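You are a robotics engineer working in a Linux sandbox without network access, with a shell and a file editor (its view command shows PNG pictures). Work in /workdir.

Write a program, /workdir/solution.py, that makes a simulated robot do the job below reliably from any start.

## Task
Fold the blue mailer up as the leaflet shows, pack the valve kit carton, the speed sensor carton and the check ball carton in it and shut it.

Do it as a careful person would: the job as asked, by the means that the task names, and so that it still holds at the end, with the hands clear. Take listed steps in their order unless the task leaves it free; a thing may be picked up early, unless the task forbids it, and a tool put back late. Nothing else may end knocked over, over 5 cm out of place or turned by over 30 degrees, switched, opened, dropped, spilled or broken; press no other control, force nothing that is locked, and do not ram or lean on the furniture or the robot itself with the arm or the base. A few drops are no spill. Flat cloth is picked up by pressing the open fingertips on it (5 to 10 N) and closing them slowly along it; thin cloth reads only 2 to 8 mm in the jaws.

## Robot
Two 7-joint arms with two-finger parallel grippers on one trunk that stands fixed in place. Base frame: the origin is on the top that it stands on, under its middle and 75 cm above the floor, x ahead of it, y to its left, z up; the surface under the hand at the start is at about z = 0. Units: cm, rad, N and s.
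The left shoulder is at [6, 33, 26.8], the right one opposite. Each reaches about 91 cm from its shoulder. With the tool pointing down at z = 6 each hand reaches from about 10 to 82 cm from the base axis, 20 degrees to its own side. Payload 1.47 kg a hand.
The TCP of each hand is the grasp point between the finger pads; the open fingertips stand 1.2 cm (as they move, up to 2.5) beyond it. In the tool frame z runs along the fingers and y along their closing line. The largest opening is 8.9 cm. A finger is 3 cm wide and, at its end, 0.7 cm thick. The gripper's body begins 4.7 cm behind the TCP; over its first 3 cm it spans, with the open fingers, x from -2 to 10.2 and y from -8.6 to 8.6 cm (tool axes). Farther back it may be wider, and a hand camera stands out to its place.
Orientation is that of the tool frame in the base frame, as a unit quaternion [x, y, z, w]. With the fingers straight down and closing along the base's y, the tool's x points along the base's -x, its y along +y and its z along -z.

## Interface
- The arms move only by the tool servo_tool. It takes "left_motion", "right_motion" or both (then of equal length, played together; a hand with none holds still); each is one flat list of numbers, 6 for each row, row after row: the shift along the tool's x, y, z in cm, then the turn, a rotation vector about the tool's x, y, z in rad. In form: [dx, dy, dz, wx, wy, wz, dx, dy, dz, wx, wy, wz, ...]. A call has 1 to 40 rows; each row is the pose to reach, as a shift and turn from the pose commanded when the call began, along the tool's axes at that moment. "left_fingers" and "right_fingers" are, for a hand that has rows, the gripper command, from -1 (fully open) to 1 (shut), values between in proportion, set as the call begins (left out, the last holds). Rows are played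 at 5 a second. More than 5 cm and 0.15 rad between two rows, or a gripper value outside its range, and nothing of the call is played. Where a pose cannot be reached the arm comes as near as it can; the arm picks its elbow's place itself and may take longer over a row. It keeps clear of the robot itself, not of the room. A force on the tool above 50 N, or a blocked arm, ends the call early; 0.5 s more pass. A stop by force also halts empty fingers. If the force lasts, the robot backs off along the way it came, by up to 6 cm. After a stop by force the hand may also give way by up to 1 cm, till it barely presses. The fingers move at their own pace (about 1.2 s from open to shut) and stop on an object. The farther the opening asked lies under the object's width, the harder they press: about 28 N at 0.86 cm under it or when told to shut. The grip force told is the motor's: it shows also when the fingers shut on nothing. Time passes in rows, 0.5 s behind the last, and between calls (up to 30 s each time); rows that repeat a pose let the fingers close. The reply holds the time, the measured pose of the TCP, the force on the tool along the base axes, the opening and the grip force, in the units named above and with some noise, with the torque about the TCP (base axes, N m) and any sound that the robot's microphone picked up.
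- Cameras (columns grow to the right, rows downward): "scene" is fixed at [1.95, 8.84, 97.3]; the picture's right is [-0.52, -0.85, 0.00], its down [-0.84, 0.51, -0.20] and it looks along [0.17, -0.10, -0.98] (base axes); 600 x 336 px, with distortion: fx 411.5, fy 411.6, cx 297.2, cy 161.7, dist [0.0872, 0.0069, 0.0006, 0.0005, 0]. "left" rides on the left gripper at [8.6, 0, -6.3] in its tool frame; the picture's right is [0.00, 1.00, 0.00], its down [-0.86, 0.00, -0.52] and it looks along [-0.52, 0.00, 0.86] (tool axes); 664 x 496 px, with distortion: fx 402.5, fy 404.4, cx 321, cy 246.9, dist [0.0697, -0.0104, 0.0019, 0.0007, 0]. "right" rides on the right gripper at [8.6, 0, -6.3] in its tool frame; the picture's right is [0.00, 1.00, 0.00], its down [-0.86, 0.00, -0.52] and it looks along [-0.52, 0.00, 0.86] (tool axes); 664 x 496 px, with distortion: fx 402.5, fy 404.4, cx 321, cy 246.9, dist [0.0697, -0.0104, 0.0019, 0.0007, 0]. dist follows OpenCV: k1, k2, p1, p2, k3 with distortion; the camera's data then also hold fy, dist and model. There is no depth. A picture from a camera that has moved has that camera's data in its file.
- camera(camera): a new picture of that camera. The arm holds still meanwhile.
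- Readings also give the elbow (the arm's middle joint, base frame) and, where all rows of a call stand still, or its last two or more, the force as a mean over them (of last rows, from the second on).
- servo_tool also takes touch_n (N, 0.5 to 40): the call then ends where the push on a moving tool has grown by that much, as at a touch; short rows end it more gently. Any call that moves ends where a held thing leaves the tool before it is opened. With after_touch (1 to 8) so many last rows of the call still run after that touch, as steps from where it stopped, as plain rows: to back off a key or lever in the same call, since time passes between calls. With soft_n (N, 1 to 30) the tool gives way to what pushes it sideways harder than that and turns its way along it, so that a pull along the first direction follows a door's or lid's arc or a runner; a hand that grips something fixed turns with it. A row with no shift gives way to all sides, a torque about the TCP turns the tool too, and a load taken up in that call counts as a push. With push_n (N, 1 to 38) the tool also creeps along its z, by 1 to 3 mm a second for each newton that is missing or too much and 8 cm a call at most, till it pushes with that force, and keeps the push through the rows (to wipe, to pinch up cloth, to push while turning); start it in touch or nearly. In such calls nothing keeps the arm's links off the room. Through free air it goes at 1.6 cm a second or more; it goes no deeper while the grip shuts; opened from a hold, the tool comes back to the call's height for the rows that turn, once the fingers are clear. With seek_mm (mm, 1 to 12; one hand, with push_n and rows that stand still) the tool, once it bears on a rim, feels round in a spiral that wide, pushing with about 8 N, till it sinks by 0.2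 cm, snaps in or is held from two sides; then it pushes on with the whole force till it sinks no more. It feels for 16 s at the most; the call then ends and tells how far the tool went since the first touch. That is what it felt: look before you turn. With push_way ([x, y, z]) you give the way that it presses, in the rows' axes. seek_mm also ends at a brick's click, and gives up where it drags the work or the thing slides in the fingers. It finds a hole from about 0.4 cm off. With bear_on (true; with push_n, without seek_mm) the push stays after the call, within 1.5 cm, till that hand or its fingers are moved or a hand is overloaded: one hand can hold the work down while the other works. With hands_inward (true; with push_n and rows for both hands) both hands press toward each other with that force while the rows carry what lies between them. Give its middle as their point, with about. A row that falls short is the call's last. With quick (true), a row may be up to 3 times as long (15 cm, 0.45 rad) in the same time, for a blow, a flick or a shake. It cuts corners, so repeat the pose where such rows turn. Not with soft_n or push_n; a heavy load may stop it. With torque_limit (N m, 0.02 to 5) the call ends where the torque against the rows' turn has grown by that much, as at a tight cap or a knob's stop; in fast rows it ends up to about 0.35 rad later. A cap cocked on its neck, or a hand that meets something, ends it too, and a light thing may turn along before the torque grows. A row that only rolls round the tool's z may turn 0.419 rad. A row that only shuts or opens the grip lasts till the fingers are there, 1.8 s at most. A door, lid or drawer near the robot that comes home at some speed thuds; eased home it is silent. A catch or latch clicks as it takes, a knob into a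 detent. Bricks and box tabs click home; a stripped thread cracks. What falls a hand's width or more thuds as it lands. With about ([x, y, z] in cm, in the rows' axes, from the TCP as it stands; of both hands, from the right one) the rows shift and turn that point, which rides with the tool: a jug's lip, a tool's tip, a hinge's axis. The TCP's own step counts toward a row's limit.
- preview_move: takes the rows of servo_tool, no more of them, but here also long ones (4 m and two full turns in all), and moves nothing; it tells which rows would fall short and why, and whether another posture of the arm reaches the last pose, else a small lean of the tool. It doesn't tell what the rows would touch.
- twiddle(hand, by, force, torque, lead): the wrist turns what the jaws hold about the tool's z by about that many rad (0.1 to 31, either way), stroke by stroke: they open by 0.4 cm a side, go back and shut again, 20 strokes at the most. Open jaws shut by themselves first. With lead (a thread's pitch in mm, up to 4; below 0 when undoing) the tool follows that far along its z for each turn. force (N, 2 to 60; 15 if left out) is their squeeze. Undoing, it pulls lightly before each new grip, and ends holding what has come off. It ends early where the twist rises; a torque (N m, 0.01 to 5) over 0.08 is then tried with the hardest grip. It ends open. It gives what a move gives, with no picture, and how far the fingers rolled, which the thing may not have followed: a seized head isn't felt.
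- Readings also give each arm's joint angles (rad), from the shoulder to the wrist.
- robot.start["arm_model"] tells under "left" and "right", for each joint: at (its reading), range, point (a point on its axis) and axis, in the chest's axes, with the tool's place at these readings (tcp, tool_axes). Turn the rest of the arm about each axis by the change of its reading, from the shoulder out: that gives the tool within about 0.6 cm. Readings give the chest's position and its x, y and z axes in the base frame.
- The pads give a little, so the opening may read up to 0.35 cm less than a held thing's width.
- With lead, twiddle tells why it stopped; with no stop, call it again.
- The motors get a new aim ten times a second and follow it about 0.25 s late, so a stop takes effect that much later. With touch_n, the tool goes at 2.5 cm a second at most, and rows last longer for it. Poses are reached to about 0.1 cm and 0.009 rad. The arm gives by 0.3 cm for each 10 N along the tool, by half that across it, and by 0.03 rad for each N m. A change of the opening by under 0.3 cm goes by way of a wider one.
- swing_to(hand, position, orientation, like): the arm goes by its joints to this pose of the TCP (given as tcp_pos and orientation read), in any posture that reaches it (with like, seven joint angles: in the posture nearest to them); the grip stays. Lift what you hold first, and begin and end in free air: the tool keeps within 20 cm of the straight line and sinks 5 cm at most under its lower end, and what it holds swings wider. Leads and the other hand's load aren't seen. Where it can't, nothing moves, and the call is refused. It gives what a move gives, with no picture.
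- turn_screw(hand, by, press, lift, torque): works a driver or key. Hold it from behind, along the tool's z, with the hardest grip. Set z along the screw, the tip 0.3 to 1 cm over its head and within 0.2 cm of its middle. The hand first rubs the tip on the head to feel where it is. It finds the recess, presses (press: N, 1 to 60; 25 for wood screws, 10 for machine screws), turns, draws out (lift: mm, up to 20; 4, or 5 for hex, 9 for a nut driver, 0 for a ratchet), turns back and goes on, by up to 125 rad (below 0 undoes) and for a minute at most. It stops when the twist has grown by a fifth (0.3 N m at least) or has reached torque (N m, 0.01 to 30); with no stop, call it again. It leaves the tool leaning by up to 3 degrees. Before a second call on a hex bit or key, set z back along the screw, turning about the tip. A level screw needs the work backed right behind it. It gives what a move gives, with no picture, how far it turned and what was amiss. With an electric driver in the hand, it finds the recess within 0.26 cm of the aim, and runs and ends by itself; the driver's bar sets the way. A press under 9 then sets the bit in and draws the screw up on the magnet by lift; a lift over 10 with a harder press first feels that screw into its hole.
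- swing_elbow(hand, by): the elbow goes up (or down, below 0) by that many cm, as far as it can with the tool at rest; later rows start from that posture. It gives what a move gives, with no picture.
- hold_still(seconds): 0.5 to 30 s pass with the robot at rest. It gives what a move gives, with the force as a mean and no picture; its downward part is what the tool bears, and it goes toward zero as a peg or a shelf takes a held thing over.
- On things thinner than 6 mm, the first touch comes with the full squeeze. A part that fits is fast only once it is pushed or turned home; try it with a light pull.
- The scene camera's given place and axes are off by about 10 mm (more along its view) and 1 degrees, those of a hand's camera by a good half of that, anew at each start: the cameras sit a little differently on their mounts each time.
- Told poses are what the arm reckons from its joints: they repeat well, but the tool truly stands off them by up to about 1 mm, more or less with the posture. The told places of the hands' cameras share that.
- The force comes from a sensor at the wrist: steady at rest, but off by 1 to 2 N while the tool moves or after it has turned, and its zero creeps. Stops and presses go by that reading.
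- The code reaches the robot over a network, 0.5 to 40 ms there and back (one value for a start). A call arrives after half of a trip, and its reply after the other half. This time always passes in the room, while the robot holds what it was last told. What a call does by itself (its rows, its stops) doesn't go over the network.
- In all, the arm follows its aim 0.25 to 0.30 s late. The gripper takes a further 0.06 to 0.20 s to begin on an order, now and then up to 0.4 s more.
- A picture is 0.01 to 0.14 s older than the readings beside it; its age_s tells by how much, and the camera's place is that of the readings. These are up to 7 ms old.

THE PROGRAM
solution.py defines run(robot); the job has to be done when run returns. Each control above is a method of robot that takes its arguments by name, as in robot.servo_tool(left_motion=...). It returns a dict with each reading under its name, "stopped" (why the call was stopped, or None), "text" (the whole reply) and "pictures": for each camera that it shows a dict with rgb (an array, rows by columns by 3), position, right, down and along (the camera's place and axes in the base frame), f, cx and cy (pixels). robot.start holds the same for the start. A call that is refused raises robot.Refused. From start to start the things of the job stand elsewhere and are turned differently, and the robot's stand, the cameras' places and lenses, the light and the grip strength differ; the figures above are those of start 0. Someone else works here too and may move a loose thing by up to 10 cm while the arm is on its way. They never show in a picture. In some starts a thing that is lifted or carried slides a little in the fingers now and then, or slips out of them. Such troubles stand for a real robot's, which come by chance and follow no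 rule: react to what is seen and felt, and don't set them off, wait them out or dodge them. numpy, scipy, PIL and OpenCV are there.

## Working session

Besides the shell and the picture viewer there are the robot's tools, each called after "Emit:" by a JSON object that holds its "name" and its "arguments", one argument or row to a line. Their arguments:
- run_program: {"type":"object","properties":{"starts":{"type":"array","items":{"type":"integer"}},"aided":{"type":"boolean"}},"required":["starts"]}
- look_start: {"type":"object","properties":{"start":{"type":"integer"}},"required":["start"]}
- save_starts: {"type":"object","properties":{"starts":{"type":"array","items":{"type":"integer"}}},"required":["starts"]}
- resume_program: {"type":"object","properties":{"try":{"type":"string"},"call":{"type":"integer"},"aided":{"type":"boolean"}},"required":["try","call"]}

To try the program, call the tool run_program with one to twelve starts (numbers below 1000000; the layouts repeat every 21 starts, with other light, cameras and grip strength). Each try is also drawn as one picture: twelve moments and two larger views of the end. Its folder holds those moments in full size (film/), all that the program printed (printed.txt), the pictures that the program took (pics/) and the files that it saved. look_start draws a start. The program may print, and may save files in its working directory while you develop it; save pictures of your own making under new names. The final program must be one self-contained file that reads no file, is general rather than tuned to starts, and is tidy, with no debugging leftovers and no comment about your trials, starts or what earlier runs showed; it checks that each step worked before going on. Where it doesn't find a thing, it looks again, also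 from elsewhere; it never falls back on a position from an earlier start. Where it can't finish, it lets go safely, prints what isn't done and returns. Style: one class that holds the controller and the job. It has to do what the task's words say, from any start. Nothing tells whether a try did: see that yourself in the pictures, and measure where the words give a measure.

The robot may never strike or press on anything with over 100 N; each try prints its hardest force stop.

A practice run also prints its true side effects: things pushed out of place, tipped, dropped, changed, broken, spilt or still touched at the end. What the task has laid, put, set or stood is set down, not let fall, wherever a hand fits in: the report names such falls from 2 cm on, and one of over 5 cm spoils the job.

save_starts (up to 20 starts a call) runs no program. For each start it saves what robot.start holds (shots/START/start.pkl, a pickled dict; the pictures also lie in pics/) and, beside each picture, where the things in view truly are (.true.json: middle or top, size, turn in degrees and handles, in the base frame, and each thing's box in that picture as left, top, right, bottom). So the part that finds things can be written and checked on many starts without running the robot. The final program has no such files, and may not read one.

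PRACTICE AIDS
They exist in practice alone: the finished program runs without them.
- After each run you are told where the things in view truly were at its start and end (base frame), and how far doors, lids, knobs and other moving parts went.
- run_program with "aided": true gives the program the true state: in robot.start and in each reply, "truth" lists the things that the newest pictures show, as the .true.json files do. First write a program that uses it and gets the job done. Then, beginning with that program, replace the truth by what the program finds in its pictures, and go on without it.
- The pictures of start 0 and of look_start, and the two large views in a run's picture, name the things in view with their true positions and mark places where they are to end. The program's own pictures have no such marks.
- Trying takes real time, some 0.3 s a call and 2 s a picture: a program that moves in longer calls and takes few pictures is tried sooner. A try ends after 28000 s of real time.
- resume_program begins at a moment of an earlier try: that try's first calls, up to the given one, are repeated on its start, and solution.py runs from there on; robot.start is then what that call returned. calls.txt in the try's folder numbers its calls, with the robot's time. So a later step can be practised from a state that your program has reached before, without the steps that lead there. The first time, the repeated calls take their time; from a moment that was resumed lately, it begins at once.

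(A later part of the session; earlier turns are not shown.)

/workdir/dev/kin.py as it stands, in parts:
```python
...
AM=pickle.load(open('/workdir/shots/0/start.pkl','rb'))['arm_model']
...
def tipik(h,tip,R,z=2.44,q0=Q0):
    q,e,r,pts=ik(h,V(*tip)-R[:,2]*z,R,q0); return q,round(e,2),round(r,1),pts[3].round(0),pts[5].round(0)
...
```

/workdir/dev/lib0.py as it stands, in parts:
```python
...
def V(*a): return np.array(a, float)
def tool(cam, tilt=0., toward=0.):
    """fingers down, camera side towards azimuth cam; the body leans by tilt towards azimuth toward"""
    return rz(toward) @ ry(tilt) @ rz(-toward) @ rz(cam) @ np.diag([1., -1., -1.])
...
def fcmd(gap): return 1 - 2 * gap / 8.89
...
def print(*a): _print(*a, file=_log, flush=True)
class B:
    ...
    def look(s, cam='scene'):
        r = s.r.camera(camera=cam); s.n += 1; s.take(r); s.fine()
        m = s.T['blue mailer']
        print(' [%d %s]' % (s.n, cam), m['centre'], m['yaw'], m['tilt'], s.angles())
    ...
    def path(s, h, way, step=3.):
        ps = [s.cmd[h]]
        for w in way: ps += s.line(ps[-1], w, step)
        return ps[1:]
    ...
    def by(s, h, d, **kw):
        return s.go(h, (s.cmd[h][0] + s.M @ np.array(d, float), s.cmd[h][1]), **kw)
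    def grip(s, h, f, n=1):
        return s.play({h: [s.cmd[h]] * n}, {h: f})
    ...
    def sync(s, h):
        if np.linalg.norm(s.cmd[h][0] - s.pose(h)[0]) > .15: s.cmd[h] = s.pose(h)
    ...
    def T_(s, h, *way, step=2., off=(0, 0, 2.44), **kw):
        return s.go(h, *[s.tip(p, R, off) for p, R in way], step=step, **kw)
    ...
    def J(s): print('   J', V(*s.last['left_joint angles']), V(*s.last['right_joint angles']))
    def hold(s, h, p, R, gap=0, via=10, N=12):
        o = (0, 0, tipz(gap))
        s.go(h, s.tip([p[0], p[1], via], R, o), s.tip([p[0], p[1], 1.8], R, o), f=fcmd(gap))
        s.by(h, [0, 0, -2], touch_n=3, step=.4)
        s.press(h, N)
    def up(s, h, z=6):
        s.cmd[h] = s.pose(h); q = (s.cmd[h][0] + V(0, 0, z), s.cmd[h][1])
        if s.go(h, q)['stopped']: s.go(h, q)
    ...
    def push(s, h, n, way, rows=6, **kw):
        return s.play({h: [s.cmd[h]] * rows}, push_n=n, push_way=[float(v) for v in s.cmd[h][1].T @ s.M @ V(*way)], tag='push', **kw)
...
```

View /workdir/tmp/m.png

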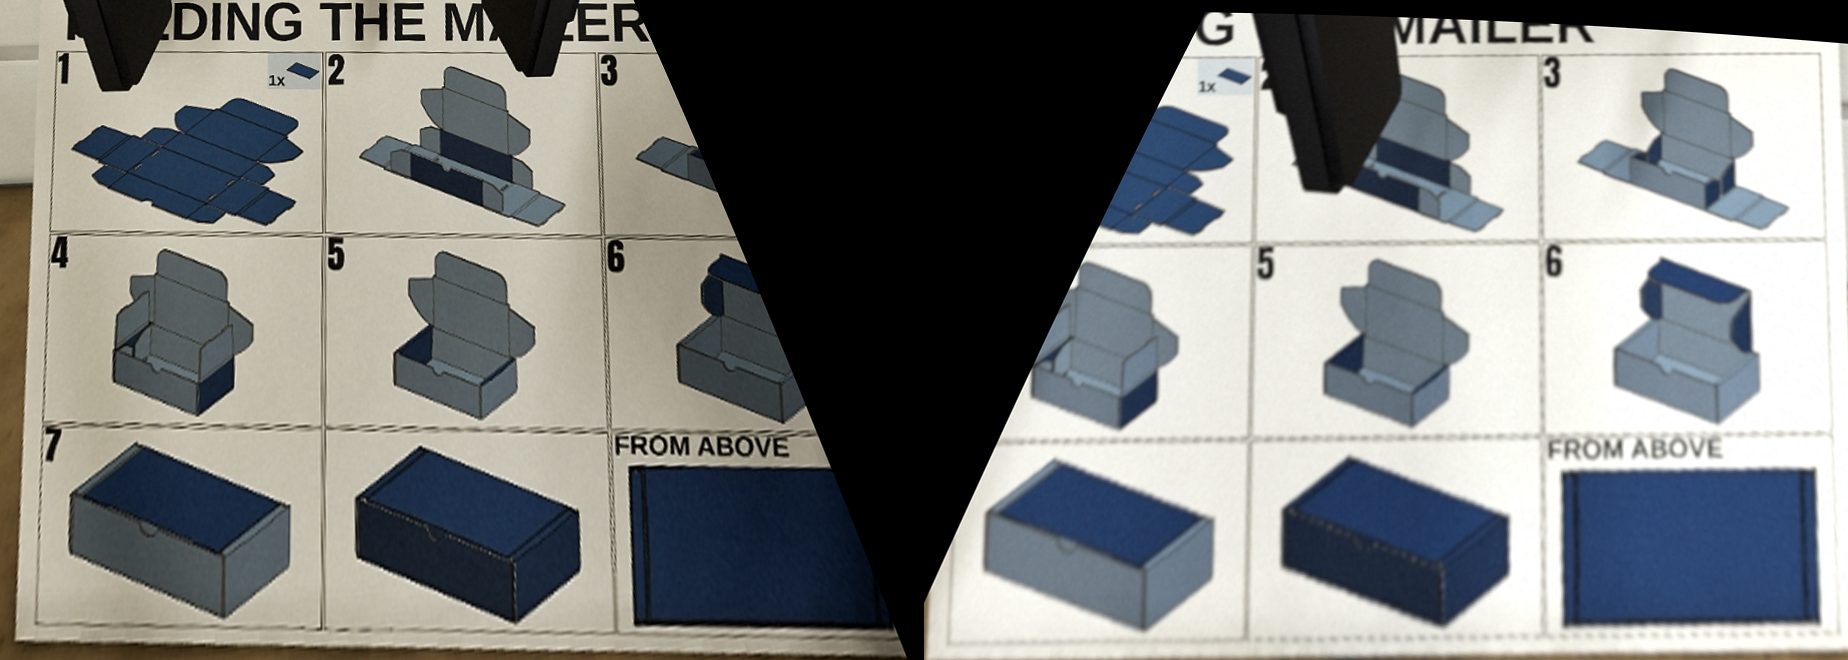

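```bash
cd /workdir; for r in 028 029 030; do sed -n '/^def run/,$p' runs/${r}_start0/solution.py; cut -c1-200 runs/${r}_start0/log.txt; done
```

```text
def run(robot):
    b = B(robot); b.look()
    b.up('right', 3)
    b.hold('right', [1.5, -20.3], tool(-90), gap=4, via=3, N=15); b.look()
    def arc(a, r=16.85):
        t = np.radians(a); R = tool(90, np.interp(a, [70, 115, 170], [0, 15, 15]), 180)
        return V(5.4 + r * np.cos(t), 3.5, .15 + r * np.sin(t)) - R[:, 2] * 1.15, R
    for a0, a1 in ((55, 100), (100, 130), (130, 150), (150, 165), (165, 175)):
        b.T_('left', *[arc(a) for a in range(a0 + 5, a1 + 1, 5)], tag='arc'); b.look(); b.J()
    b.T_('left', *[arc(a) for a in range(170, 84, -5)], tag='back'); b.look()
    b.grip('left', fcmd(6), 4); b.by('left', [0, 0, 7]); b.look()
    b.up('right', 6); b.look()
 [1 scene] [25.7, 0.0, 0.2] -90.0 0 {'right inner wall': 0.5, 'tuck flap': 32.9, 'right outer wall': -0.9, 'lid': 2.6, 'right lid wing': 8.6, 'back wall': 53.5}
6 press r tip [  1.58 -20.27   0.27] err [ 0.07  0.06 -0.09] F [-2.22 -3.39 15.  ] gap 4.12 
 [7 scene] [25.7, 0.1, 0.2] -90.0 0 {'tuck flap': 32.9, 'right outer wall': -0.8, 'lid': 2.6, 'right lid wing': 8.6, 'back wall': 53.5}
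8 arc l tip [ 2.29  3.62 17.8 ] err [ 0.02  0.1  -0.07] F [ 1.1  1.6 -1. ] gap 0.28 
 [9 scene] [25.7, 0.1, 0.2] -90.0 0 {'tuck flap': -1.2, 'right outer wall': -0.8, 'lid': 3.1, 'right lid wing': 8.6, 'back wall': 98.1}
   J [ 0.88 -0.4   0.13  2.53 -0.13  0.92  2.65] [ 0.77 -0.26 -0.3   3.02 -0.2   0.38  2.23]
10 arc l tip [-5.7   3.61 14.13] err [ 0.01  0.1  -0.04] F [ 2.1   1.29 -0.4 ] gap 0.33 
 [11 scene] [25.6, 0.1, 0.2] -90.0 0 {'tuck flap': -25.5, 'right outer wall': -0.5, 'lid': 3.8, 'right lid wing': 8.6, 'back wall': 127.2, 'left front ear': 0.6}
   J [ 0.97 -0.51  0.32  2.72 -0.14  0.83  2.92] [ 0.77 -0.26 -0.3   3.02 -0.2   0.38  2.22]
12 arc l tip [-9.42  3.52  9.81] err [0.05 0.   0.13] F [4.1  0.38 1.3 ] gap 0.33 
 [13 scene] [25.4, 0.1, 0.2] -89.0 0 {'tuck flap': -49.1, 'lid': 16.8, 'right back ear': -3.2, 'right lid wing': 8.6, 'left front ear': 0.6, 'back wall': 138.3}
   J [ 0.9  -0.47  0.54  2.8  -0.05  0.71  3.01] [ 0.77 -0.26 -0.3   3.02 -0.2   0.38  2.22]
14 arc l tip [-10.99   3.42   5.85] err [ 0.15 -0.09  0.22] F [ 6.48 -1.42  2.5 ] gap 0.33 
 [15 scene] [24.8, 0.1, 0.2] -87.0 0 {'right inner wall': 0.7, 'tuck flap': -69.8, 'lid': 34.8, 'right outer wall': -1.2, 'right back ear': -9.0, 'left front ear': 0.6, 'right lid wing': 8.6, 'back wa
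   J [ 0.69 -0.41  0.85  2.84  0.05  0.56  3.06] [ 0.77 -0.26 -0.3   3.02 -0.19  0.38  2.22]
16 arc l tip [-11.4    3.28   3.06] err [ 0.23 -0.23  0.32] F [ 8.93 -4.19  4.2 ] gap 0.35 
 [17 scene] [23.9, 0.2, 0.2] -85.0 0 {'right inner wall': 0.7, 'tuck flap': -83.3, 'lid': 46.0, 'right outer wall': -1.4, 'right back ear': -14.9, 'left front ear': 0.6, 'right lid wing': 8.6, 'back w
   J [ 0.42 -0.37  1.19  2.83  0.13  0.47  3.1 ] [ 0.78 -0.26 -0.3   3.02 -0.19  0.38  2.22]
18 back l tip [ 6.73  3.55 18.01] err [-0.03  0.03 -0.07] F [-0.74 -0.44 -1.2 ] gap 0.28 
 [19 scene] [23.7, 0.2, 0.5] -85.0 0 {'right inner wall': 1.3, 'tuck flap': 2.5, 'right wall top': 0.9, 'right outer wall': -1.7, 'lid': 21.6, 'right back ear': -3.4, 'right lid wing': 8.6, 'back wall
 [22 scene] [23.7, 0.2, 0.2] -85.0 0 {'right outer wall': -0.5, 'tuck flap': -15.6, 'right back ear': -3.4, 'right lid wing': 8.6, 'lid': 20.3, 'back wall': 72.8, 'left back ear': -3.4}
 [25 scene] [23.7, 0.2, 0.2] -85.0 0 {'tuck flap': -15.7, 'right lid wing': 8.6, 'right back ear': -3.4, 'lid': 20.3, 'back wall': 72.8, 'left back ear': -3.4}
def run(robot):
    b = B(robot); b.look()
    b.hold('right', [1.5, -20.3], tool(-90), gap=4, via=3, N=20); b.look()
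    def arc(a, r, lean):
        t = np.radians(a); R = tool(90, lean, 0)
        return V(5.4 + r * np.cos(t) + .9*np.sin(t) + .3, 1, .15 + r * np.sin(t) - .6*np.cos(t)), R
    b.T_('left', ([12, 1, 26], tool(90, 10, 0)), ([12, 1, 15], tool(90, 10, 0)), f=1)
    b.T_('left', arc(85, 14, 15), arc(95, 13, 15), arc(105, 11, 15), arc(115, 8, 15), arc(125, 5.5, 10), arc(132, 5.5, 5), tag='push'); b.look()
    for a in (138, 144, 150, 156, 162, 168, 174):
        b.T_('left', arc(a, 5.5, 0), tag='press', step=.3); b.look()
        if np.linalg.norm(b.F('left')) > 30: break
    b.T_('left', arc(132, 5.5, 5), arc(125, 5.5, 10), arc(115, 8, 15), arc(105, 11, 15), arc(85, 14, 15), ([12, 1, 15], tool(90, 10, 0)), ([12, 1, 26], tool(90, 10, 0))); b.look()
 [1 scene] [23.7, 0.2, 0.2] -85.0 0 {'tuck flap': -15.7, 'right lid wing': 8.6, 'right back ear': -3.4, 'lid': 20.3, 'back wall': 72.8, 'left back ear': -3.4}
4 press r tip [  1.63 -20.3    0.26] err [ 0.09  0.01 -0.09] F [-3.56 -3.69 18.5 ] gap 4.15 
 [5 scene] [23.7, 0.2, 0.2] -85.0 0 {'tuck flap': -15.7, 'right back ear': -3.4, 'right lid wing': 8.6, 'lid': 20.3, 'back wall': 72.8, 'left back ear': -3.4}
7 push l tip [2.68 1.01 4.67] err [-0.    0.    0.01] F [1.52 0.16 0.2 ] gap 0.0 
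 [8 scene] [23.7, 0.2, 0.2] -85.0 0 {'back wall': 126.7, 'lid': 20.2, 'right back ear': -3.4, 'left back ear': -3.4, 'right lid wing': 8.6, 'tuck flap': -16.2}
9 press l tip [2.26 1.05 4.37] err [0.05 0.04 0.07] F [ 1.4  -0.03  0.6 ] gap 0.0 
 [10 scene] [23.7, 0.2, 0.2] -85.0 0 {'back wall': 132.5, 'lid': 20.2, 'right back ear': -3.4, 'left back ear': -3.4, 'right lid wing': 8.6, 'tuck flap': -16.2}
11 press l tip [1.85 1.03 4.06] err [0.07 0.02 0.17] F [ 2.38 -0.32  1.7 ] gap 0.0 
 [12 scene] [23.7, 0.2, 0.2] -85.0 0 {'back wall': 137.2, 'lid': 20.2, 'right back ear': -3.8, 'left back ear': -3.8, 'right lid wing': 8.6, 'tuck flap': -16.2}
13 press l tip [1.61 1.03 3.78] err [0.22 0.02 0.34] F [4.63 1.17 5.8 ] gap 0.0 
 [14 scene] [23.7, 0.2, 0.2] -85.0 0 {'back wall': 140.4, 'lid': 20.2, 'right back ear': -7.0, 'left back ear': -7.0, 'right lid wing': 8.6, 'tuck flap': -16.2}
15 press l tip [1.38 1.03 3.49] err [0.33 0.02 0.53] F [ 4.5  5.1 13. ] gap 0.0 
 [16 scene] [23.7, 0.2, 0.2] -85.0 0 {'back wall': 143.5, 'lid': 20.2, 'right back ear': -13.1, 'left back ear': -13.1, 'right lid wing': 8.6, 'tuck flap': -16.2}
17 press l tip [1.21 1.03 3.21] err [0.45 0.02 0.77] F [ 5.61  8.41 19.5 ] gap 0.0 
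 [18 scene] [23.7, 0.2, 0.2] -85.0 0 {'back wall': 146.5, 'lid': 20.2, 'right back ear': -20.2, 'left back ear': -20.2, 'right lid wing': 8.6, 'tuck flap': -16.2}
19 press l tip [1.07 0.99 2.97] err [ 0.54 -0.02  1.07] F [ 6.59 10.23 26.1 ] gap 0.0 
 [20 scene] [23.7, 0.2, 0.2] -85.0 0 {'back wall': 149.3, 'lid': 20.2, 'right back ear': -27.7, 'left back ear': -27.7, 'right lid wing': 8.6, 'tuck flap': -16.2}
21 press l tip [0.97 0.93 2.71] err [ 0.62 -0.08  1.37] F [ 6.54 12.95 33.3 ] gap 0.0 
 [22 scene] [23.7, 0.2, 0.2] -85.0 0 {'back wall': 152.3, 'lid': 20.2, 'right back ear': -36.7, 'left back ear': -36.7, 'right lid wing': 8.6, 'tuck flap': -16.2}
 [24 scene] [23.7, 0.2, 0.2] -85.0 0 {'right back ear': -16.1, 'right lid wing': 8.6, 'tuck flap': -16.3, 'lid': 19.7, 'back wall': 89.2}
def run(robot):
    b = B(robot); b.look()
    b.up('right', 3)
    b.hold('right', [1.5, -20.3], tool(-90), gap=4, via=3, N=20)
    def arc(a, r=16.85):
        t = np.radians(a); R = tool(90, np.interp(a, [70, 115, 170], [0, 15, 15]), 180)
        return V(5.4 + r * np.cos(t), 3.5, .15 + r * np.sin(t)) - R[:, 2] * 1.15, R
    b.T_('left', *[arc(a) for a in range(60, 131, 5)], *[arc(a) for a in range(125, 64, -5)], tag='arc'); b.look()
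    b.grip('left', fcmd(4), 3); b.by('left', [0, 0, 7]); b.look()
    def arc(a, r, lean, sg=1, v=1):
        t = np.radians(a); R = tool(90, lean, 0 if sg > 0 else 180)
        return V(sg * (5.4 + r * np.cos(t) + .9*np.sin(t) + .3), v, .15 + r * np.sin(t) - .6*np.cos(t)), R
    b.T_('left', ([15, 1, 24], tool(90, 10, 0)), ([15, 1, 14.5], tool(90, 10, 0)), f=1); b.look()
    b.T_('left', arc(70, 15, 15), arc(85, 14, 15), arc(95, 13, 15), arc(105, 11, 15), arc(115, 8, 15), arc(125, 5.5, 10), arc(136, 5.5, 5), tag='push'); b.look()
    b.push('left', 30, (-.4, 0, -.92), rows=10); b.look()
    b.by('left', [.6, 0, 1.6]); b.sync('left')
    b.T_('left', arc(125, 5.5, 10), arc(115, 8, 15), arc(105, 11, 15), arc(85, 14, 15), ([12, 1, 15], tool(90, 10, 0)), ([12, 1, 27], tool(90, 10, 0))); b.look()
    b.T_('left', ([0, 12, 27], tool(90)), ([-12, 12, 20], tool(0)))
    b.up('right', 10); b.sync('right')
    b.hold('right', [-1, -4], tool(-90, 12, -90), gap=4, via=10, N=28); b.look()
    b.lift('left', [-11.8, 5.5], (-1, 0), 6.4, tool(0), top=81)
 [1 scene] [25.7, 0.0, 0.2] -90.0 0 flap 33, lid 3, Rwing 9, back 54
6 press r tip [  1.53 -20.31   0.25] err [ 0.05  0.03 -0.1 ] F [-3.43 -4.38 18.8 ] gap 4.15 
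7 arc l tip [12.51  3.59 16.56] err [-0.    0.07 -0.01] F [-0.49  1.2  -0.9 ] gap 0.28 
 [8 scene] [25.7, 0.1, 0.2] -90.0 0 flap 23, back 63
 [11 scene] [25.8, 0.1, 0.2] -90.0 0 flap 5, lid 1, back 55
 [13 scene] [25.8, 0.1, 0.2] -90.0 0 back 52
14 push l tip [2.39 0.96 4.49] err [ 0.01 -0.02  0.07] F [-0.2 -0.4  0.4] gap 0.0 
 [15 scene] [25.8, 0.1, 0.2] -90.0 0 
16 push l tip [0.61 1.05 0.27] err [-1.79  0.06 -4.14] F [ 2.1 12.4 28.6] gap 0.0 
 [17 scene] [25.8, 0.1, 0.2] -90.0 0 
 [20 scene] [25.8, 0.1, 0.2] -90.0 0 
26 press r tip [-0.99 -4.01  0.53] err [ 0.09  0.02 -0.13] F [-4.5 -7.  30.2] gap 4.28 
 [27 scene] [25.8, 0.1, 0.2] -90.0 0 
30 push l tip [-13.16   5.64   0.03] err [ 0.74  0.05 -0.02] F [-5.6  0.8  1.5] gap 0.0 
31 bite l tip [-12.04   5.6    3.33] err [-0.19 -0.04 -0.  ] F [-0.  -0.1 -0.2] gap 0.0 
 [32 scene] [25.9, 0.2, 0.2] -90.0 0 
33 down l tip [-14.12   5.46   0.02] err [-0.21 -0.03 -0.01] F [0.  0.  0.2] gap 0.0 
 [34 scene] [25.9, 0.2, 0.2] -90.0 0 
35 pre l tip [-13.17   5.52   0.03] err [-0.26  0.03  0.  ] F [-2.21  0.68  0.8 ] gap 0.0 
36 bite l tip [-8.13  5.45  4.5 ] err [-0.2  -0.03 -0.03] F [-0.1  0.1 -0.2] gap 0.0 
 [37 scene] [26.0, 0.2, 0.2] -91.0 0 
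```

```bash
cd /workdir; dev/x <<'EOF'
def run(robot):
    b = B(robot); b.look()
    b.sync('left')
    b.T_('left', ([6, 12, 27], tool(90)), ([-10, 8, 20], tool(0)), ([-13.7, 4, 8], tool(0)), ([-13.7, 4, 1.5], tool(0)), f=1, step=3)
    def fa(a, r=5.6):
        t = np.radians(a); r = np.interp(a, [60, 100], [6.4, r])
        return V(-5.4 - r * np.cos(t) - .15 * np.sin(t) - 1.5, 4, .15 + min(r * np.sin(t) - .15 * np.cos(t), 6.4 * np.sin(t) - np.interp(a, [80, 110], [1.2, 0]))), tool(0)
    b.T_('left', *[fa(a) for a in range(25, 141, 7)], tag='plough'); b.look()
    b.push('left', 33, (.42, 0, -.9), rows=10); b.look()
    b.by('left', [-.6, 0, 1.3]); b.sync('left')
    b.T_('left', *[fa(a) for a in range(130, 79, -10)], ([-9, 4, 10], tool(0))); b.look()
    b.T_('left', ([0, 8, 24], tool(45)), ([20.3, 1, 24], tool(90, 5, 0)), ([20.3, 1, 16.5], tool(90, 5, 0)), step=3); b.look()
    def arc(a, r, lean):
        t = np.radians(a); R = tool(90, lean, 0)
        return V(5.4 + r * np.cos(t) + .9*np.sin(t) + .3, 1, .15 + r * np.sin(t) - .6*np.cos(t)), R
    b.T_('left', arc(56, 20.5, 10), arc(70, 19, 15), arc(85, 18, 15), arc(100, 17, 15), arc(115, 16, 10), arc(130, 15, 5), tag='push'); b.look()
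    b.T_('left', arc(130, 10, 5), arc(130, 5.5, 5), arc(140, 5.5, 0), tag='push'); b.look()
    b.push('left', 33, (-.42, 0, -.9), rows=10); b.look()
    b.by('left', [.6, 0, 1.3]); b.sync('left')
    b.T_('left', arc(132, 5.5, 5), arc(130, 15, 10), arc(115, 16, 15), arc(100, 17, 15), arc(80, 18, 15), ([12, 1, 26], tool(90, 10, 0))); b.look()
EOF
```

```text
(no output)
```

Emit:
{"name": "resume_program", "arguments": {
  "try": "runs/038_start0",
  "call": 75,
  "aided": true
}}

```text
start 0: the program ran to its end; ended at 172 s after 20 calls; force stops 2, the hardest at 59 N; side effects: parts mailer right inner is still touched; picture: runs/039_start0/film.png
truly, at the start (base frame, cm): blue mailer middle [13.0, -0.9, 0.2], turned -92.0 degrees; valve kit carton middle [23.6, 23.8, 0.9], turned -110.0 degrees; blue mailer inside top [13.4, -0.9, 0.3], turned -92.0 degrees; speed sensor carton middle [32.5, -20.9, 0.9], turned 63.0 degrees; check ball carton middle [23.1, -22.9, 0.8], turned 168.0 degrees; leaflet middle [51.6, 3.6, 13.3], turned -95.0 degrees; blue mailer left lid wing middle [30.3, 9.1, 0.2], turned to 0.0 degrees (shut 90.0, open 0.0); blue mailer tuck flap middle [38.0, -1.7, 0.2], turned to 0.0 degrees (shut 90.0, open 0.0); blue mailer lid middle [29.9, -1.4, 0.2], turned to 0.0 degrees (shut 90.0, open 0.0); blue mailer left back ear middle [21.8, 10.2, 0.2], turned to -0.0 degrees (shut 90.0, open 0.0); blue mailer back wall middle [21.6, -1.2, 0.2], turned to -0.0 degrees (shut 90.0, open 0.0); blue mailer right lid wing middle [29.6, -11.9, 0.2], turned to 0.0 degrees (shut 90.0, open 0.0); blue mailer right back ear middle [21.0, -12.5, 0.2], turned to -0.0 degrees (shut 90.0, open 0.0); blue mailer left outer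 wall middle [13.4, 11.6, 0.2], turned to 0.0 degrees (shut 90.0, open 0.0); blue mailer left wall top middle [13.5, 15.1, 0.2], turned to -0.0 degrees (shut 90.0, open 0.0); blue mailer left inner wall middle [13.6, 18.5, 0.2], turned to -0.0 degrees (shut 90.0, open 0.0)
truly, at the end (base frame, cm): blue mailer middle [29.5, 1.8, 0.2], turned -101.0 degrees; valve kit carton middle [33.0, 33.0, 0.9], turned 179.0 degrees; blue mailer inside top [29.9, 1.7, 0.3], turned -101.0 degrees; blue mailer right inner wall middle [25.9, -17.3, 0.2], turned to 0.0 degrees (shut 90.0, open 0.0); blue mailer right wall top middle [26.6, -13.9, 0.2], turned to -0.0 degrees (shut 90.0, open 0.0); blue mailer right outer wall middle [27.2, -10.5, 0.2], turned to 0.0 degrees (shut 90.0, open 0.0); blue mailer right back ear middle [34.2, -10.7, 2.8], turned to 0.3 degrees (shut 90.0, open 0.0); blue mailer tuck flap middle [44.3, -1.0, 17.2], turned to 4.9 degrees (shut 90.0, open 0.0); blue mailer right front ear middle [20.7, -8.1, 2.8], turned to 0.1 degrees (shut 90.0, open 0.0); blue mailer right lid wing middle [38.6, -10.6, 10.2], turned to 0.4 degrees (shut 90.0, open 0.0); blue mailer lid middle [40.6, -0.3, 10.1], turned to 0.8 degrees (shut 90.0, open 0.0); blue mailer left lid wing middle [42.5, 10.0, 10.2], turned to 1.4 degrees (shut 90.0, open 0.0); leaflet middle [46.4, 4.9, 13.3], turned -96.0 degrees; blue mailer back wall middle [36.4, 0.5, 2.9], turned to 59.4 degrees (shut 90.0, open 0.0); blue mailer front wall middle [22.7, 3.1, 2.9], turned to 60.5 degrees (shut 90.0, open 0.0); blue mailer left back ear middle [38.4, 11.7, 2.8], turned to 2.0 degrees (shut 90.0, open 0.0)
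truly, parts that move: blue mailer left lid wing turns from 90 (shut) to 0 (open) degrees: 0 at the start, 0 to 1.5 on the way, 1.4 at the end; blue mailer tuck flap turns from 90 (shut) to 0 (open) degrees: 0 at the start, -0.1 to 89.2 on the way, 4.9 at the end; blue mailer lid turns from 90 (shut) to 0 (open) degrees: 0 at the start, -1.4 to 3.3 on the way, 0.8 at the end; blue mailer left back ear turns from 90 (shut) to 0 (open) degrees: -0 at the start, -0.2 to 2.6 on the way, 2 at the end; blue mailer back wall turns from 90 (shut) to 0 (open) degrees: -0 at the start, -0.1 to 59.8 on the way, 59.4 at the end; blue mailer right lid wing turns from 90 (shut) to 0 (open) degrees: 0 at the start, 0 to 0.4 on the way, 0.4 at the end; blue mailer right back ear turns from 90 (shut) to 0 (open) degrees: -0 at the start, -0 to 0.3 on the way, 0.3 at the end; blue mailer left outer wall turns from 90 (shut) to 0 (open) degrees: 0 at the start, -3.3 to 0.7 on the way, 0 at the end
```

```bash
cd /workdir; dev/l "cut -c1-230"; tail -1 $(ls -d runs/*|tail -1)/calls.txt
```

```text
/workdir/runs/039_start0
09:20:20
 [1 scene] [24.4, 1.3, 0.2] -87.0 0 flap 5, back 56, front 26
3 plough l tip [-3.1   4.18  4.17] err [-0.18  0.16  0.07] F [-3.21  2.24  1.7 ] gap 0.0 
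 [4 scene] [31.2, 1.2, 0.2] -104.0 0 front 54
5 push l tip [-9.2   1.37  0.24] err [ 1.33 -0.02 -3.86] F [-14.47  -1.11   9.1 ] gap 0.0 
 [6 scene] [33.3, 0.9, 0.2] -110.0 0 front 34
 [9 scene] [33.3, 1.0, 0.2] -110.0 0 front 61
 [11 scene] [33.3, 1.0, 0.2] -110.0 0 
12 push l tip [13.01  1.11 21.36] err [16.4   0.15  9.3 ] F [0.  0.  0.6] gap 0.0 stopped in row 9 (left hand): the force on the tool passed its limit a
 [13 scene] [29.7, 1.7, 0.2] -101.0 0 back 60, Lback ear 3
14 push l tip [1.77 1.02 4.42] err [-0.25  0.01  0.26] F [ 0.14 -0.18 -0.1 ] gap 0.0 
 [15 scene] [29.6, 1.8, 0.2] -101.0 0 
16 push l tip [-0.18  0.98  0.27] err [-2.35 -0.   -3.89] F [ 2.38  9.41 26.8 ] gap 0.0 
 [17 scene] [29.6, 1.8, 0.2] -101.0 0 
 [20 scene] [29.5, 1.8, 0.2] -101.0 0 
95 171.8 s camera
```

```bash
cd /workdir
dev/x <<'EOF'
def run(robot):
    b = B(robot); b.look()
    b.sync('left'); b.up('right', 2); b.sync('right'); b.hold('right', [0, -20.3], tool(-90), gap=8, via=2.5, N=26)
    v = -5
    b.T_('left', ([6, 8, 27], tool(90)), ([-10, v, 20], tool(0)), ([-13.7, v, 8], tool(0)), ([-13.7, v, 1.5], tool(0)), f=1, step=3)
    def fa(a, r=5.6):
        t = np.radians(a); r = np.interp(a, [60, 100], [6.4, r])
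        return V(-5.4 - r * np.cos(t) - .15 * np.sin(t) - 1.5, v, .15 + min(r * np.sin(t) - .15 * np.cos(t), 6.4 * np.sin(t) - np.interp(a, [80, 110], [1.2, 0]))), tool(0)
    c = b.c
    b.T_('left', *[fa(a) for a in range(25, 141, 7)], tag='plough'); b.look()
    if np.linalg.norm(b.c - c) > 1: return
    b.push('left', 33, (.42, 0, -.9), rows=10); b.look()
    b.by('left', [-.6, 0, 1.3]); b.sync('left')
    b.T_('left', *[fa(a) for a in range(130, 79, -10)], ([-9, v, 10], tool(0))); b.look()
    if np.linalg.norm(b.c - c) > 1.5: return
    b.T_('left', ([0, 0, 24], tool(45)), ([20.3, v, 24], tool(90, 5, 0)), ([20.3, v, 16.5], tool(90, 5, 0)), step=3); b.look()
    def arc(a, r, lean):
        t = np.radians(a); R = tool(90, lean, 0)
        return V(5.4 + r * np.cos(t) + .9*np.sin(t) + .3, v, .15 + r * np.sin(t) - .6*np.cos(t)), R
    b.T_('left', arc(56, 20.5, 10), arc(70, 19, 15), arc(85, 18, 15), arc(100, 17, 15), arc(115, 16, 10), arc(130, 15, 5), tag='push'); b.look()
    b.T_('left', arc(130, 10, 5), arc(130, 5.5, 5), arc(140, 5.5, 0), tag='push'); b.look()
    b.push('left', 33, (-.42, 0, -.9), rows=10); b.look()
    b.by('left', [.6, 0, 1.3]); b.sync('left')
    b.T_('left', arc(132, 5.5, 5), arc(130, 15, 10), arc(115, 16, 15), arc(100, 17, 15), arc(80, 18, 15), ([12, 1, 26], tool(90, 10, 0))); b.look()
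EOF
```

```text
(no output)
```

Emit:
{"name": "resume_program", "arguments": {
  "try": "runs/038_start0",
  "call": 75,
  "aided": true
}}

```text
start 0: the program ran to its end; ended at 177 s after 25 calls; force stops 0; side effects: parts mailer right inner is still touched; picture: runs/040_start0/film.png
truly, at the start (base frame, cm): blue mailer middle [13.0, -0.9, 0.2], turned -92.0 degrees; valve kit carton middle [23.6, 23.8, 0.9], turned -110.0 degrees; blue mailer inside top [13.4, -0.9, 0.3], turned -92.0 degrees; speed sensor carton middle [32.5, -20.9, 0.9], turned 63.0 degrees; check ball carton middle [23.1, -22.9, 0.8], turned 168.0 degrees; leaflet middle [51.6, 3.6, 13.3], turned -95.0 degrees; blue mailer left lid wing middle [30.3, 9.1, 0.2], turned to 0.0 degrees (shut 90.0, open 0.0); blue mailer tuck flap middle [38.0, -1.7, 0.2], turned to 0.0 degrees (shut 90.0, open 0.0); blue mailer lid middle [29.9, -1.4, 0.2], turned to 0.0 degrees (shut 90.0, open 0.0); blue mailer left back ear middle [21.8, 10.2, 0.2], turned to -0.0 degrees (shut 90.0, open 0.0); blue mailer back wall middle [21.6, -1.2, 0.2], turned to -0.0 degrees (shut 90.0, open 0.0); blue mailer right lid wing middle [29.6, -11.9, 0.2], turned to 0.0 degrees (shut 90.0, open 0.0); blue mailer right back ear middle [21.0, -12.5, 0.2], turned to -0.0 degrees (shut 90.0, open 0.0); blue mailer left outer wall middle [13.4, 11.6, 0.2], turned to 0.0 degrees (shut 90.0, open 0.0); blue mailer left wall top middle [13.5, 15.1, 0.2], turned to -0.0 degrees (shut 90.0, open 0.0); blue mailer left inner wall middle [13.6, 18.5, 0.2], turned to -0.0 degrees (shut 90.0, open 0.0)
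truly, at the end (base frame, cm): blue mailer middle [24.7, 1.4, 0.2], turned -88.0 degrees; valve kit carton middle [33.0, 33.0, 0.9], turned 179.0 degrees; blue mailer inside top [25.1, 1.4, 0.3], turned -88.0 degrees; speed sensor carton middle [37.9, -29.9, 0.9], turned 0.0 degrees; blue mailer right inner wall middle [25.4, -18.0, 0.1], turned to 0.5 degrees (shut 90.0, open 0.0); blue mailer right wall top middle [25.3, -14.6, 0.2], turned to -0.5 degrees (shut 90.0, open 0.0); blue mailer right outer wall middle [25.1, -11.1, 0.2], turned to -0.1 degrees (shut 90.0, open 0.0); blue mailer tuck flap middle [33.1, 1.7, 19.5], turned to 4.3 degrees (shut 90.0, open 0.0); blue mailer right back ear middle [31.4, -9.8, 3.1], turned to -7.7 degrees (shut 90.0, open 0.0); blue mailer right front ear middle [18.8, -10.2, 3.1], turned to -8.4 degrees (shut 90.0, open 0.0); blue mailer right lid wing middle [32.4, -8.9, 11.6], turned to 0.4 degrees (shut 90.0, open 0.0); blue mailer lid middle [32.1, 1.6, 11.5], turned to 1.4 degrees (shut 90.0, open 0.0); blue mailer left lid wing middle [31.7, 12.1, 11.6], turned to 0.1 degrees (shut 90.0, open 0.0); blue mailer back wall middle [30.7, 1.6, 3.3], turned to 79.6 degrees (shut 90.0, open 0.0); blue mailer front wall middle [18.7, 1.2, 3.2], turned to 79.6 degrees (shut 90.0, open 0.0); leaflet middle [51.6, 3.6, 13.3], turned -95.0 degrees
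truly, parts that move: blue mailer left lid wing turns from 90 (shut) to 0 (open) degrees: 0 at the start, 0 to 0.1 on the way, 0.1 at the end; blue mailer tuck flap turns from 90 (shut) to 0 (open) degrees: 0 at the start, 0 to 5.1 on the way, 4.3 at the end; blue mailer lid turns from 90 (shut) to 0 (open) degrees: 0 at the start, 0 to 6.3 on the way, 1.4 at the end; blue mailer left back ear turns from 90 (shut) to 0 (open) degrees: -0 at the start, -24.2 to -0 on the way, -24.2 at the end; blue mailer back wall turns from 90 (shut) to 0 (open) degrees: -0 at the start, -0 to 147.4 on the way, 79.6 at the end; blue mailer right lid wing turns from 90 (shut) to 0 (open) degrees: 0 at the start, 0 to 0.4 on the way, 0.4 at the end; blue mailer right back ear turns from 90 (shut) to 0 (open) degrees: -0 at the start, -24.2 to 0.2 on the way, -7.7 at the end; blue mailer left outer wall turns from 90 (shut) to 0 (open) degrees: 0 at the start, 0 to 0.6 on the way, -0 at the end
```

```bash
cd /workdir; dev/l "cut -c1-230"; tail -1 $(ls -d runs/*|tail -1)/calls.txt
```

```text
/workdir/runs/040_start0
09:22:25
 [1 scene] [24.4, 1.3, 0.2] -87.0 0 flap 5, back 56, front 26
6 press r tip [  0.12 -20.25   0.21] err [ 0.11  0.02 -0.31] F [-3.32 -7.16 25.8 ] gap 8.55 
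8 plough l tip [-2.89 -5.    4.18] err [ 0.02 -0.01  0.08] F [-1.7  -0.03  2.7 ] gap 0.0 
 [9 scene] [24.8, 1.3, 0.2] -88.0 0 front 134
10 push l tip [-2.41 -5.12  3.02] err [ 0.82 -0.05 -1.08] F [-8.54  8.67 25.9 ] gap 0.0 
 [11 scene] [24.8, 1.3, 0.2] -88.0 0 front 148, Rfront ear -23, Lfront ear -23
 [14 scene] [24.8, 1.3, 0.2] -88.0 0 front 80, Rfront ear -8, Lfront ear -8
 [16 scene] [24.8, 1.3, 0.2] -88.0 0 
17 push l tip [-3.31 -4.94 11.86] err [-0.05  0.06 -0.19] F [ 0.5  -0.12  0.8 ] gap 0.0 
 [18 scene] [24.8, 1.3, 0.2] -88.0 0 lid 6, back 125
19 push l tip [ 2.16 -4.93  3.98] err [ 0.11  0.07 -0.18] F [ 3.5  -0.11  1.5 ] gap 0.0 
 [20 scene] [24.7, 1.4, 0.2] -88.0 0 back 135, lid 1
21 push l tip [ 1.64 -5.19  2.84] err [-0.52 -0.13 -1.32] F [ 6.49  8.38 27.3 ] gap 0.0 
 [22 scene] [24.7, 1.4, 0.2] -88.0 0 back 147, Rback ear -22, Lback ear -22
 [25 scene] [24.7, 1.4, 0.2] -88.0 0 Rback ear -8, back 80
100 177.1 s camera
```

```bash
cd /workdir; cat dev/kin.py; grep -n "joint angles\|J " runs/040_start0/log.txt | head
```

```text
import pickle,numpy as np
from scipy.spatial.transform import Rotation as Rot
from scipy.optimize import least_squares
np.set_printoptions(precision=2, suppress=True, linewidth=200)
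AM=pickle.load(open('/workdir/shots/0/start.pkl','rb'))['arm_model']
def rz(a): return Rot.from_euler('z', a, degrees=True).as_matrix()
def ry(a): return Rot.from_euler('y', a, degrees=True).as_matrix()
def V(*a): return np.array(a,float)
def tool(cam, tilt=0., toward=0.): return rz(toward) @ ry(tilt) @ rz(-toward) @ rz(cam) @ np.diag([1., -1., -1.])
def fk(h,q):
    m=AM[h]; R=np.eye(3); t=np.zeros(3); pts=[]
    for i in range(7):
        a=V(*m['axis'][i]); a/=np.linalg.norm(a); p=V(*m['point'][i]); pts.append(R@p+t+[0,0,26.8])
        r=Rot.from_rotvec(a*(q[i]-m['at'][i])).as_matrix(); t=t+R@(p-r@p); R=R@r
    return R@m['tcp']+t+[0,0,26.8], R@np.array(m['tool_axes']).T, np.array(pts)
Q0=V(.3,-.76,.08,2.5,.06,1.38,.36)
def ik(h,p,R,q0=Q0,w=.3):
    lim=np.array(AM[h]['range']); lo,hi=lim[:,0]+.03,lim[:,1]-.03
    def f(q):
        a,B,_=fk(h,q); return np.r_[(a-p)*3,Rot.from_matrix(B@R.T).as_rotvec()*100,(q-q0)*w*V(.3,.3,1,.3,.5,.2,.1)]
    s=least_squares(f,np.clip(q0,lo+1e-3,hi-1e-3),bounds=(lo,hi),max_nfev=80)
    a,B,pts=fk(h,s.x); return s.x,np.linalg.norm(a-p),np.degrees(np.linalg.norm(Rot.from_matrix(B@R.T).as_rotvec())),pts
def tipik(h,tip,R,z=2.44,q0=Q0):
    q,e,r,pts=ik(h,V(*tip)-R[:,2]*z,R,q0); return q,round(e,2),round(r,1),pts[3].round(0),pts[5].round(0)
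if __name__=='__main__':
    print(fk('left',Q0)[:2],fk('right',Q0)[:2])
    for d in (14,16,18,20,22,25):
        print(d,[tipik('right',(6+d*.7,-33+d*.7,0),tool(c))[:3] for c in (45,135,-45)])
    for t in (30,45,60): print(t,tipik('right',(22,-8.5,0),tool(0,t,-90)))
```

```bash
cd /workdir; cat > tmp/e.py <<'E'
import sys; sys.path.insert(0,'dev')
from kin import *
print(np.array(AM['left']['range']).T)
def ear(e,s,phi,lean,az,r=3.3):
    t=np.radians(phi); d=V(-e*np.sin(t),s*np.cos(t),0); n=V(e*np.cos(t),s*np.sin(t),0)
    P=V(5.4*e,9*s,2.9)+r*d+n*(.15+.7*abs(np.cos(t)))
    R=tool(90*s,lean,az*s)
    return P+1.5*R[:,0],R
for cy in (0,-5,-10):
  for cx in (22,25):
    print('box',cx,cy)
    q=V(.8,0,0,2.5,0,.6,2.4)
    for ph,lean,az in ((-30,0,100),(-30,10,100),(-30,20,100),(-30,32,100),(30,32,105),(60,32,110),(90,32,120),(130,32,125)):
        p,R=ear(1,1,ph,lean,az)
        q,e,r,el,w=tipik('left',p+[cx,cy,0],R,q0=q); print(ph,lean,q,e,r)
E
python3 tmp/e.py
```

```text
[[-3.05 -2.02 -3.05 -0.05 -3.05 -1.66 -3.05]
 [ 3.05  2.06  3.05  3.16  3.05  3.11  3.05]]
box 22 0
-30 0 [ 0.71 -0.16 -0.01  2.81 -0.    0.49  2.27] 0.0 0.0
-30 10 [ 0.73 -0.21 -0.06  2.92  0.34  0.32  1.94] 0.0 0.0
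-30 20 [ 0.83 -0.21 -0.12  2.95  1.    0.23  1.33] 0.0 0.0
-30 32 [ 0.74 -0.18 -0.13  2.93  1.61  0.37  0.63] 0.0 0.0
30 32 [ 0.85 -0.3  -0.12  3.03  1.83  0.27  0.52] 0.0 0.0
60 32 [ 0.96 -0.3  -0.09  3.02  2.16  0.19  0.32] 0.0 0.0
90 32 [ 0.97 -0.22 -0.03  2.92  2.72  0.12 -0.2 ] 0.0 0.0
130 32 [ 0.94 -0.16 -0.    2.84  3.02  0.1  -0.51] 0.0 0.0
box 25 0
-30 0 [ 0.66 -0.09 -0.01  2.73 -0.    0.5   2.22] 0.0 0.0
-30 10 [ 0.67 -0.13 -0.04  2.84  0.36  0.33  1.85] 0.0 0.0
-30 20 [ 0.71 -0.13 -0.08  2.86  0.99  0.27  1.26] 0.0 0.0
-30 32 [ 0.62 -0.1  -0.09  2.85  1.54  0.41  0.64] 0.0 0.0
30 32 [ 0.71 -0.21 -0.08  2.96  1.73  0.33  0.53] 0.0 0.0
60 32 [ 0.83 -0.23 -0.06  2.96  2.    0.24  0.38] 0.0 0.0
90 32 [ 0.9  -0.17 -0.02  2.87  2.51  0.14 -0.04] 0.0 0.0
130 32 [ 0.89 -0.1  -0.    2.79  2.8   0.11 -0.33] 0.0 0.0
box 22 -5
-30 0 [ 0.81 -0.05  0.    2.7   0.    0.5   2.38] 0.0 0.0
-30 10 [ 0.83 -0.1  -0.02  2.82  0.33  0.3   2.07] 0.0 0.0
-30 20 [ 0.92 -0.1  -0.05  2.85  1.08  0.19  1.4 ] 0.0 0.0
-30 32 [ 0.84 -0.08 -0.06  2.82  1.79  0.32  0.63] 0.0 0.0
30 32 [ 0.94 -0.16 -0.04  2.89  2.06  0.24  0.45] 0.0 0.0
60 32 [ 1.02 -0.14 -0.02  2.86  2.38  0.17  0.21] 0.0 0.0
90 32 [ 1.   -0.08  0.01  2.77  2.96  0.1  -0.37] 0.0 0.0
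130 32 [-0.18 -0.1   1.27  2.7   3.02  0.09 -0.34] 0.01 0.0
box 25 -5
-30 0 [ 0.76  0.01 -0.    2.62  0.    0.51  2.32] 0.0 0.0
-30 10 [ 0.75 -0.04 -0.01  2.74  0.34  0.32  1.99] 0.0 0.0
-30 20 [ 0.8  -0.04 -0.02  2.77  1.03  0.23  1.36] 0.0 0.0
-30 32 [ 0.73 -0.02 -0.03  2.75  1.68  0.35  0.66] 0.0 0.0
30 32 [ 0.82 -0.1  -0.02  2.84  1.92  0.28  0.51] 0.0 0.0
60 32 [ 0.92 -0.1  -0.    2.82  2.2   0.2   0.32] 0.0 0.0
90 32 [ 0.95 -0.04  0.01  2.72  2.73  0.11 -0.19] 0.0 0.0
130 32 [ 1.53  0.02 -0.57  2.64  3.02  0.08 -0.49] 0.01 0.0
box 22 -10
-30 0 [ 0.89  0.05  0.01  2.56 -0.    0.52  2.47] 0.0 0.0
-30 10 [0.89 0.   0.01 2.7  0.29 0.3  2.2 ] 0.0 0.0
-30 20 [0.96 0.01 0.02 2.74 1.06 0.16 1.52] 0.0 0.0
-30 32 [0.9  0.02 0.01 2.7  1.89 0.26 0.64] 0.0 0.0
30 32 [ 0.99 -0.03  0.02  2.75  2.2   0.19  0.42] 0.0 0.0
60 32 [ 1.06 -0.01  0.03  2.7   2.53  0.13  0.14] 0.0 0.0
90 32 [ 1.98  0.06 -0.87  2.62  3.02  0.07 -0.33] 0.01 0.0
130 32 [ 2.15  0.18 -0.98  2.55  3.02  0.05 -0.23] 0.0 0.0
box 25 -10
-30 0 [ 0.84  0.11  0.    2.5  -0.    0.54  2.42] 0.0 0.0
-30 10 [0.82 0.06 0.01 2.63 0.29 0.32 2.13] 0.0 0.0
-30 20 [0.85 0.05 0.04 2.67 0.99 0.2  1.5 ] 0.0 0.0
-30 32 [0.8  0.07 0.03 2.64 1.77 0.29 0.7 ] 0.0 0.0
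30 32 [0.89 0.01 0.04 2.71 2.05 0.22 0.5 ] 0.0 0.0
60 32 [0.97 0.02 0.04 2.67 2.34 0.15 0.28] 0.0 0.0
90 32 [ 1.02  0.08  0.    2.56  2.94  0.06 -0.34] 0.0 0.0
130 32 [ 1.6   0.15 -0.53  2.5   3.02  0.04 -0.36] 0.0 0.0
```

```bash
cd /workdir; cat >> dev/lib0.py <<'EOF'
    def guard(s, d=1.):
        c = s.c; s.look()
        if np.linalg.norm(s.c - c) > d: print('MOVED'); raise SystemExit
    def ear(s, h, e, top=137, lean=34):
        sg = 1 if h == 'left' else -1
        R = tool(90 * sg, lean, (108 if e > 0 else 85) * sg)
        def at(P): return V(P[0] * e, P[1] * sg, P[2]) + 1.5 * R[:, 0], R
        def arc(phi):
            t = np.radians(phi); r = np.interp(phi, [0, 60, 110], [3.2, 3.6, 4.2])
            return at([5.4 - r * np.sin(t) + .15 * np.cos(t) + .7 * np.clip(2 * np.cos(t), -1, 1), 9 + r * np.cos(t) + .15 * np.sin(t), 2.6])
        s.T_(h, at([0, 17, 8]), at([9.6, 17, 4]), at([9.6, 12.2, 2.6]), f=1, step=3)
        s.T_(h, *[arc(a) for a in np.arange(0, top, 10)], arc(top), tag='ear', step=1); s.guard()
        s.T_(h, arc(110), arc(90), at([1.5, 13, 3.5]), at([0, 17, 8])); s.guard()
EOF
dev/x <<'EOF'
def run(robot):
    b = B(robot); b.look()
    b.sync('left'); b.up('right', 2); b.sync('right'); b.hold('right', [0, -20.3], tool(-90), gap=8, via=2.5, N=26)
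    v = -5
    b.T_('left', ([6, 8, 27], tool(90)), ([-10, v, 20], tool(0)), ([-13.7, v, 8], tool(0)), ([-13.7, v, 1.5], tool(0)), f=1, step=3)
    def fa(a, r=5.8):
        t = np.radians(a); r = np.interp(a, [60, 100], [6.4, r])
        return V(-5.4 - r * np.cos(t) - .15 * np.sin(t) - 1.5, v, .15 + min(r * np.sin(t) - .15 * np.cos(t), 6.4 * np.sin(t) - np.interp(a, [80, 110], [1.2, 0]))), tool(0)
    b.T_('left', *[fa(a) for a in range(25, 138, 7)], tag='plough'); b.guard()
    b.T_('left', *[fa(a) for a in np.arange(138, 175, 1.2)], touch_n=33, tag='press'); b.look()
    b.by('left', [-.6, 0, 1.6]); b.sync('left')
    b.T_('left', *[fa(a) for a in range(130, 79, -10)], ([-9, v, 10], tool(0))); b.guard()
    b.T_('left', ([0, 0, 24], tool(45)), ([20.3, v, 24], tool(90, 5, 0)), ([20.3, v, 16.5], tool(90, 5, 0)), step=3)
    def arc(a, r, lean):
        t = np.radians(a); R = tool(90, lean, 0)
        return V(5.4 + r * np.cos(t) + .15*np.sin(t) + .7, v, .15 + r * np.sin(t) - .15*np.cos(t)), R
    b.T_('left', arc(54, 20.5, 10), arc(68, 19, 15), arc(85, 18, 15), arc(100, 17, 15), arc(115, 16, 10), arc(130, 15, 5), arc(130, 10, 5), arc(130, 5.8, 5), arc(137, 5.8, 0), tag='push'); b.guard()
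    b.T_('left', *[arc(a, 5.8, 0) for a in np.arange(138, 175, 1.2)], touch_n=33, tag='press'); b.look()
    b.by('left', [.6, 0, 1.6]); b.sync('left')
    b.T_('left', arc(132, 5.8, 5), arc(130, 15, 10), arc(115, 16, 15), arc(100, 17, 15), arc(80, 18, 15), ([10, 1, 26], tool(90, 10, 0)), ([0, 20, 26], tool(90))); b.guard()
    b.up('right', 10); b.sync('right')
    b.T_('right', ([-5.5, -5, 11], tool(-90)), ([-5.5, -5, 2.5], tool(-90)), f=fcmd(4)); b.grip('right', 1, 5); b.by('right', [0, 0, 0], tag='pinch'); b.guard(); b.J()
EOF
```

```text
(no output)
```

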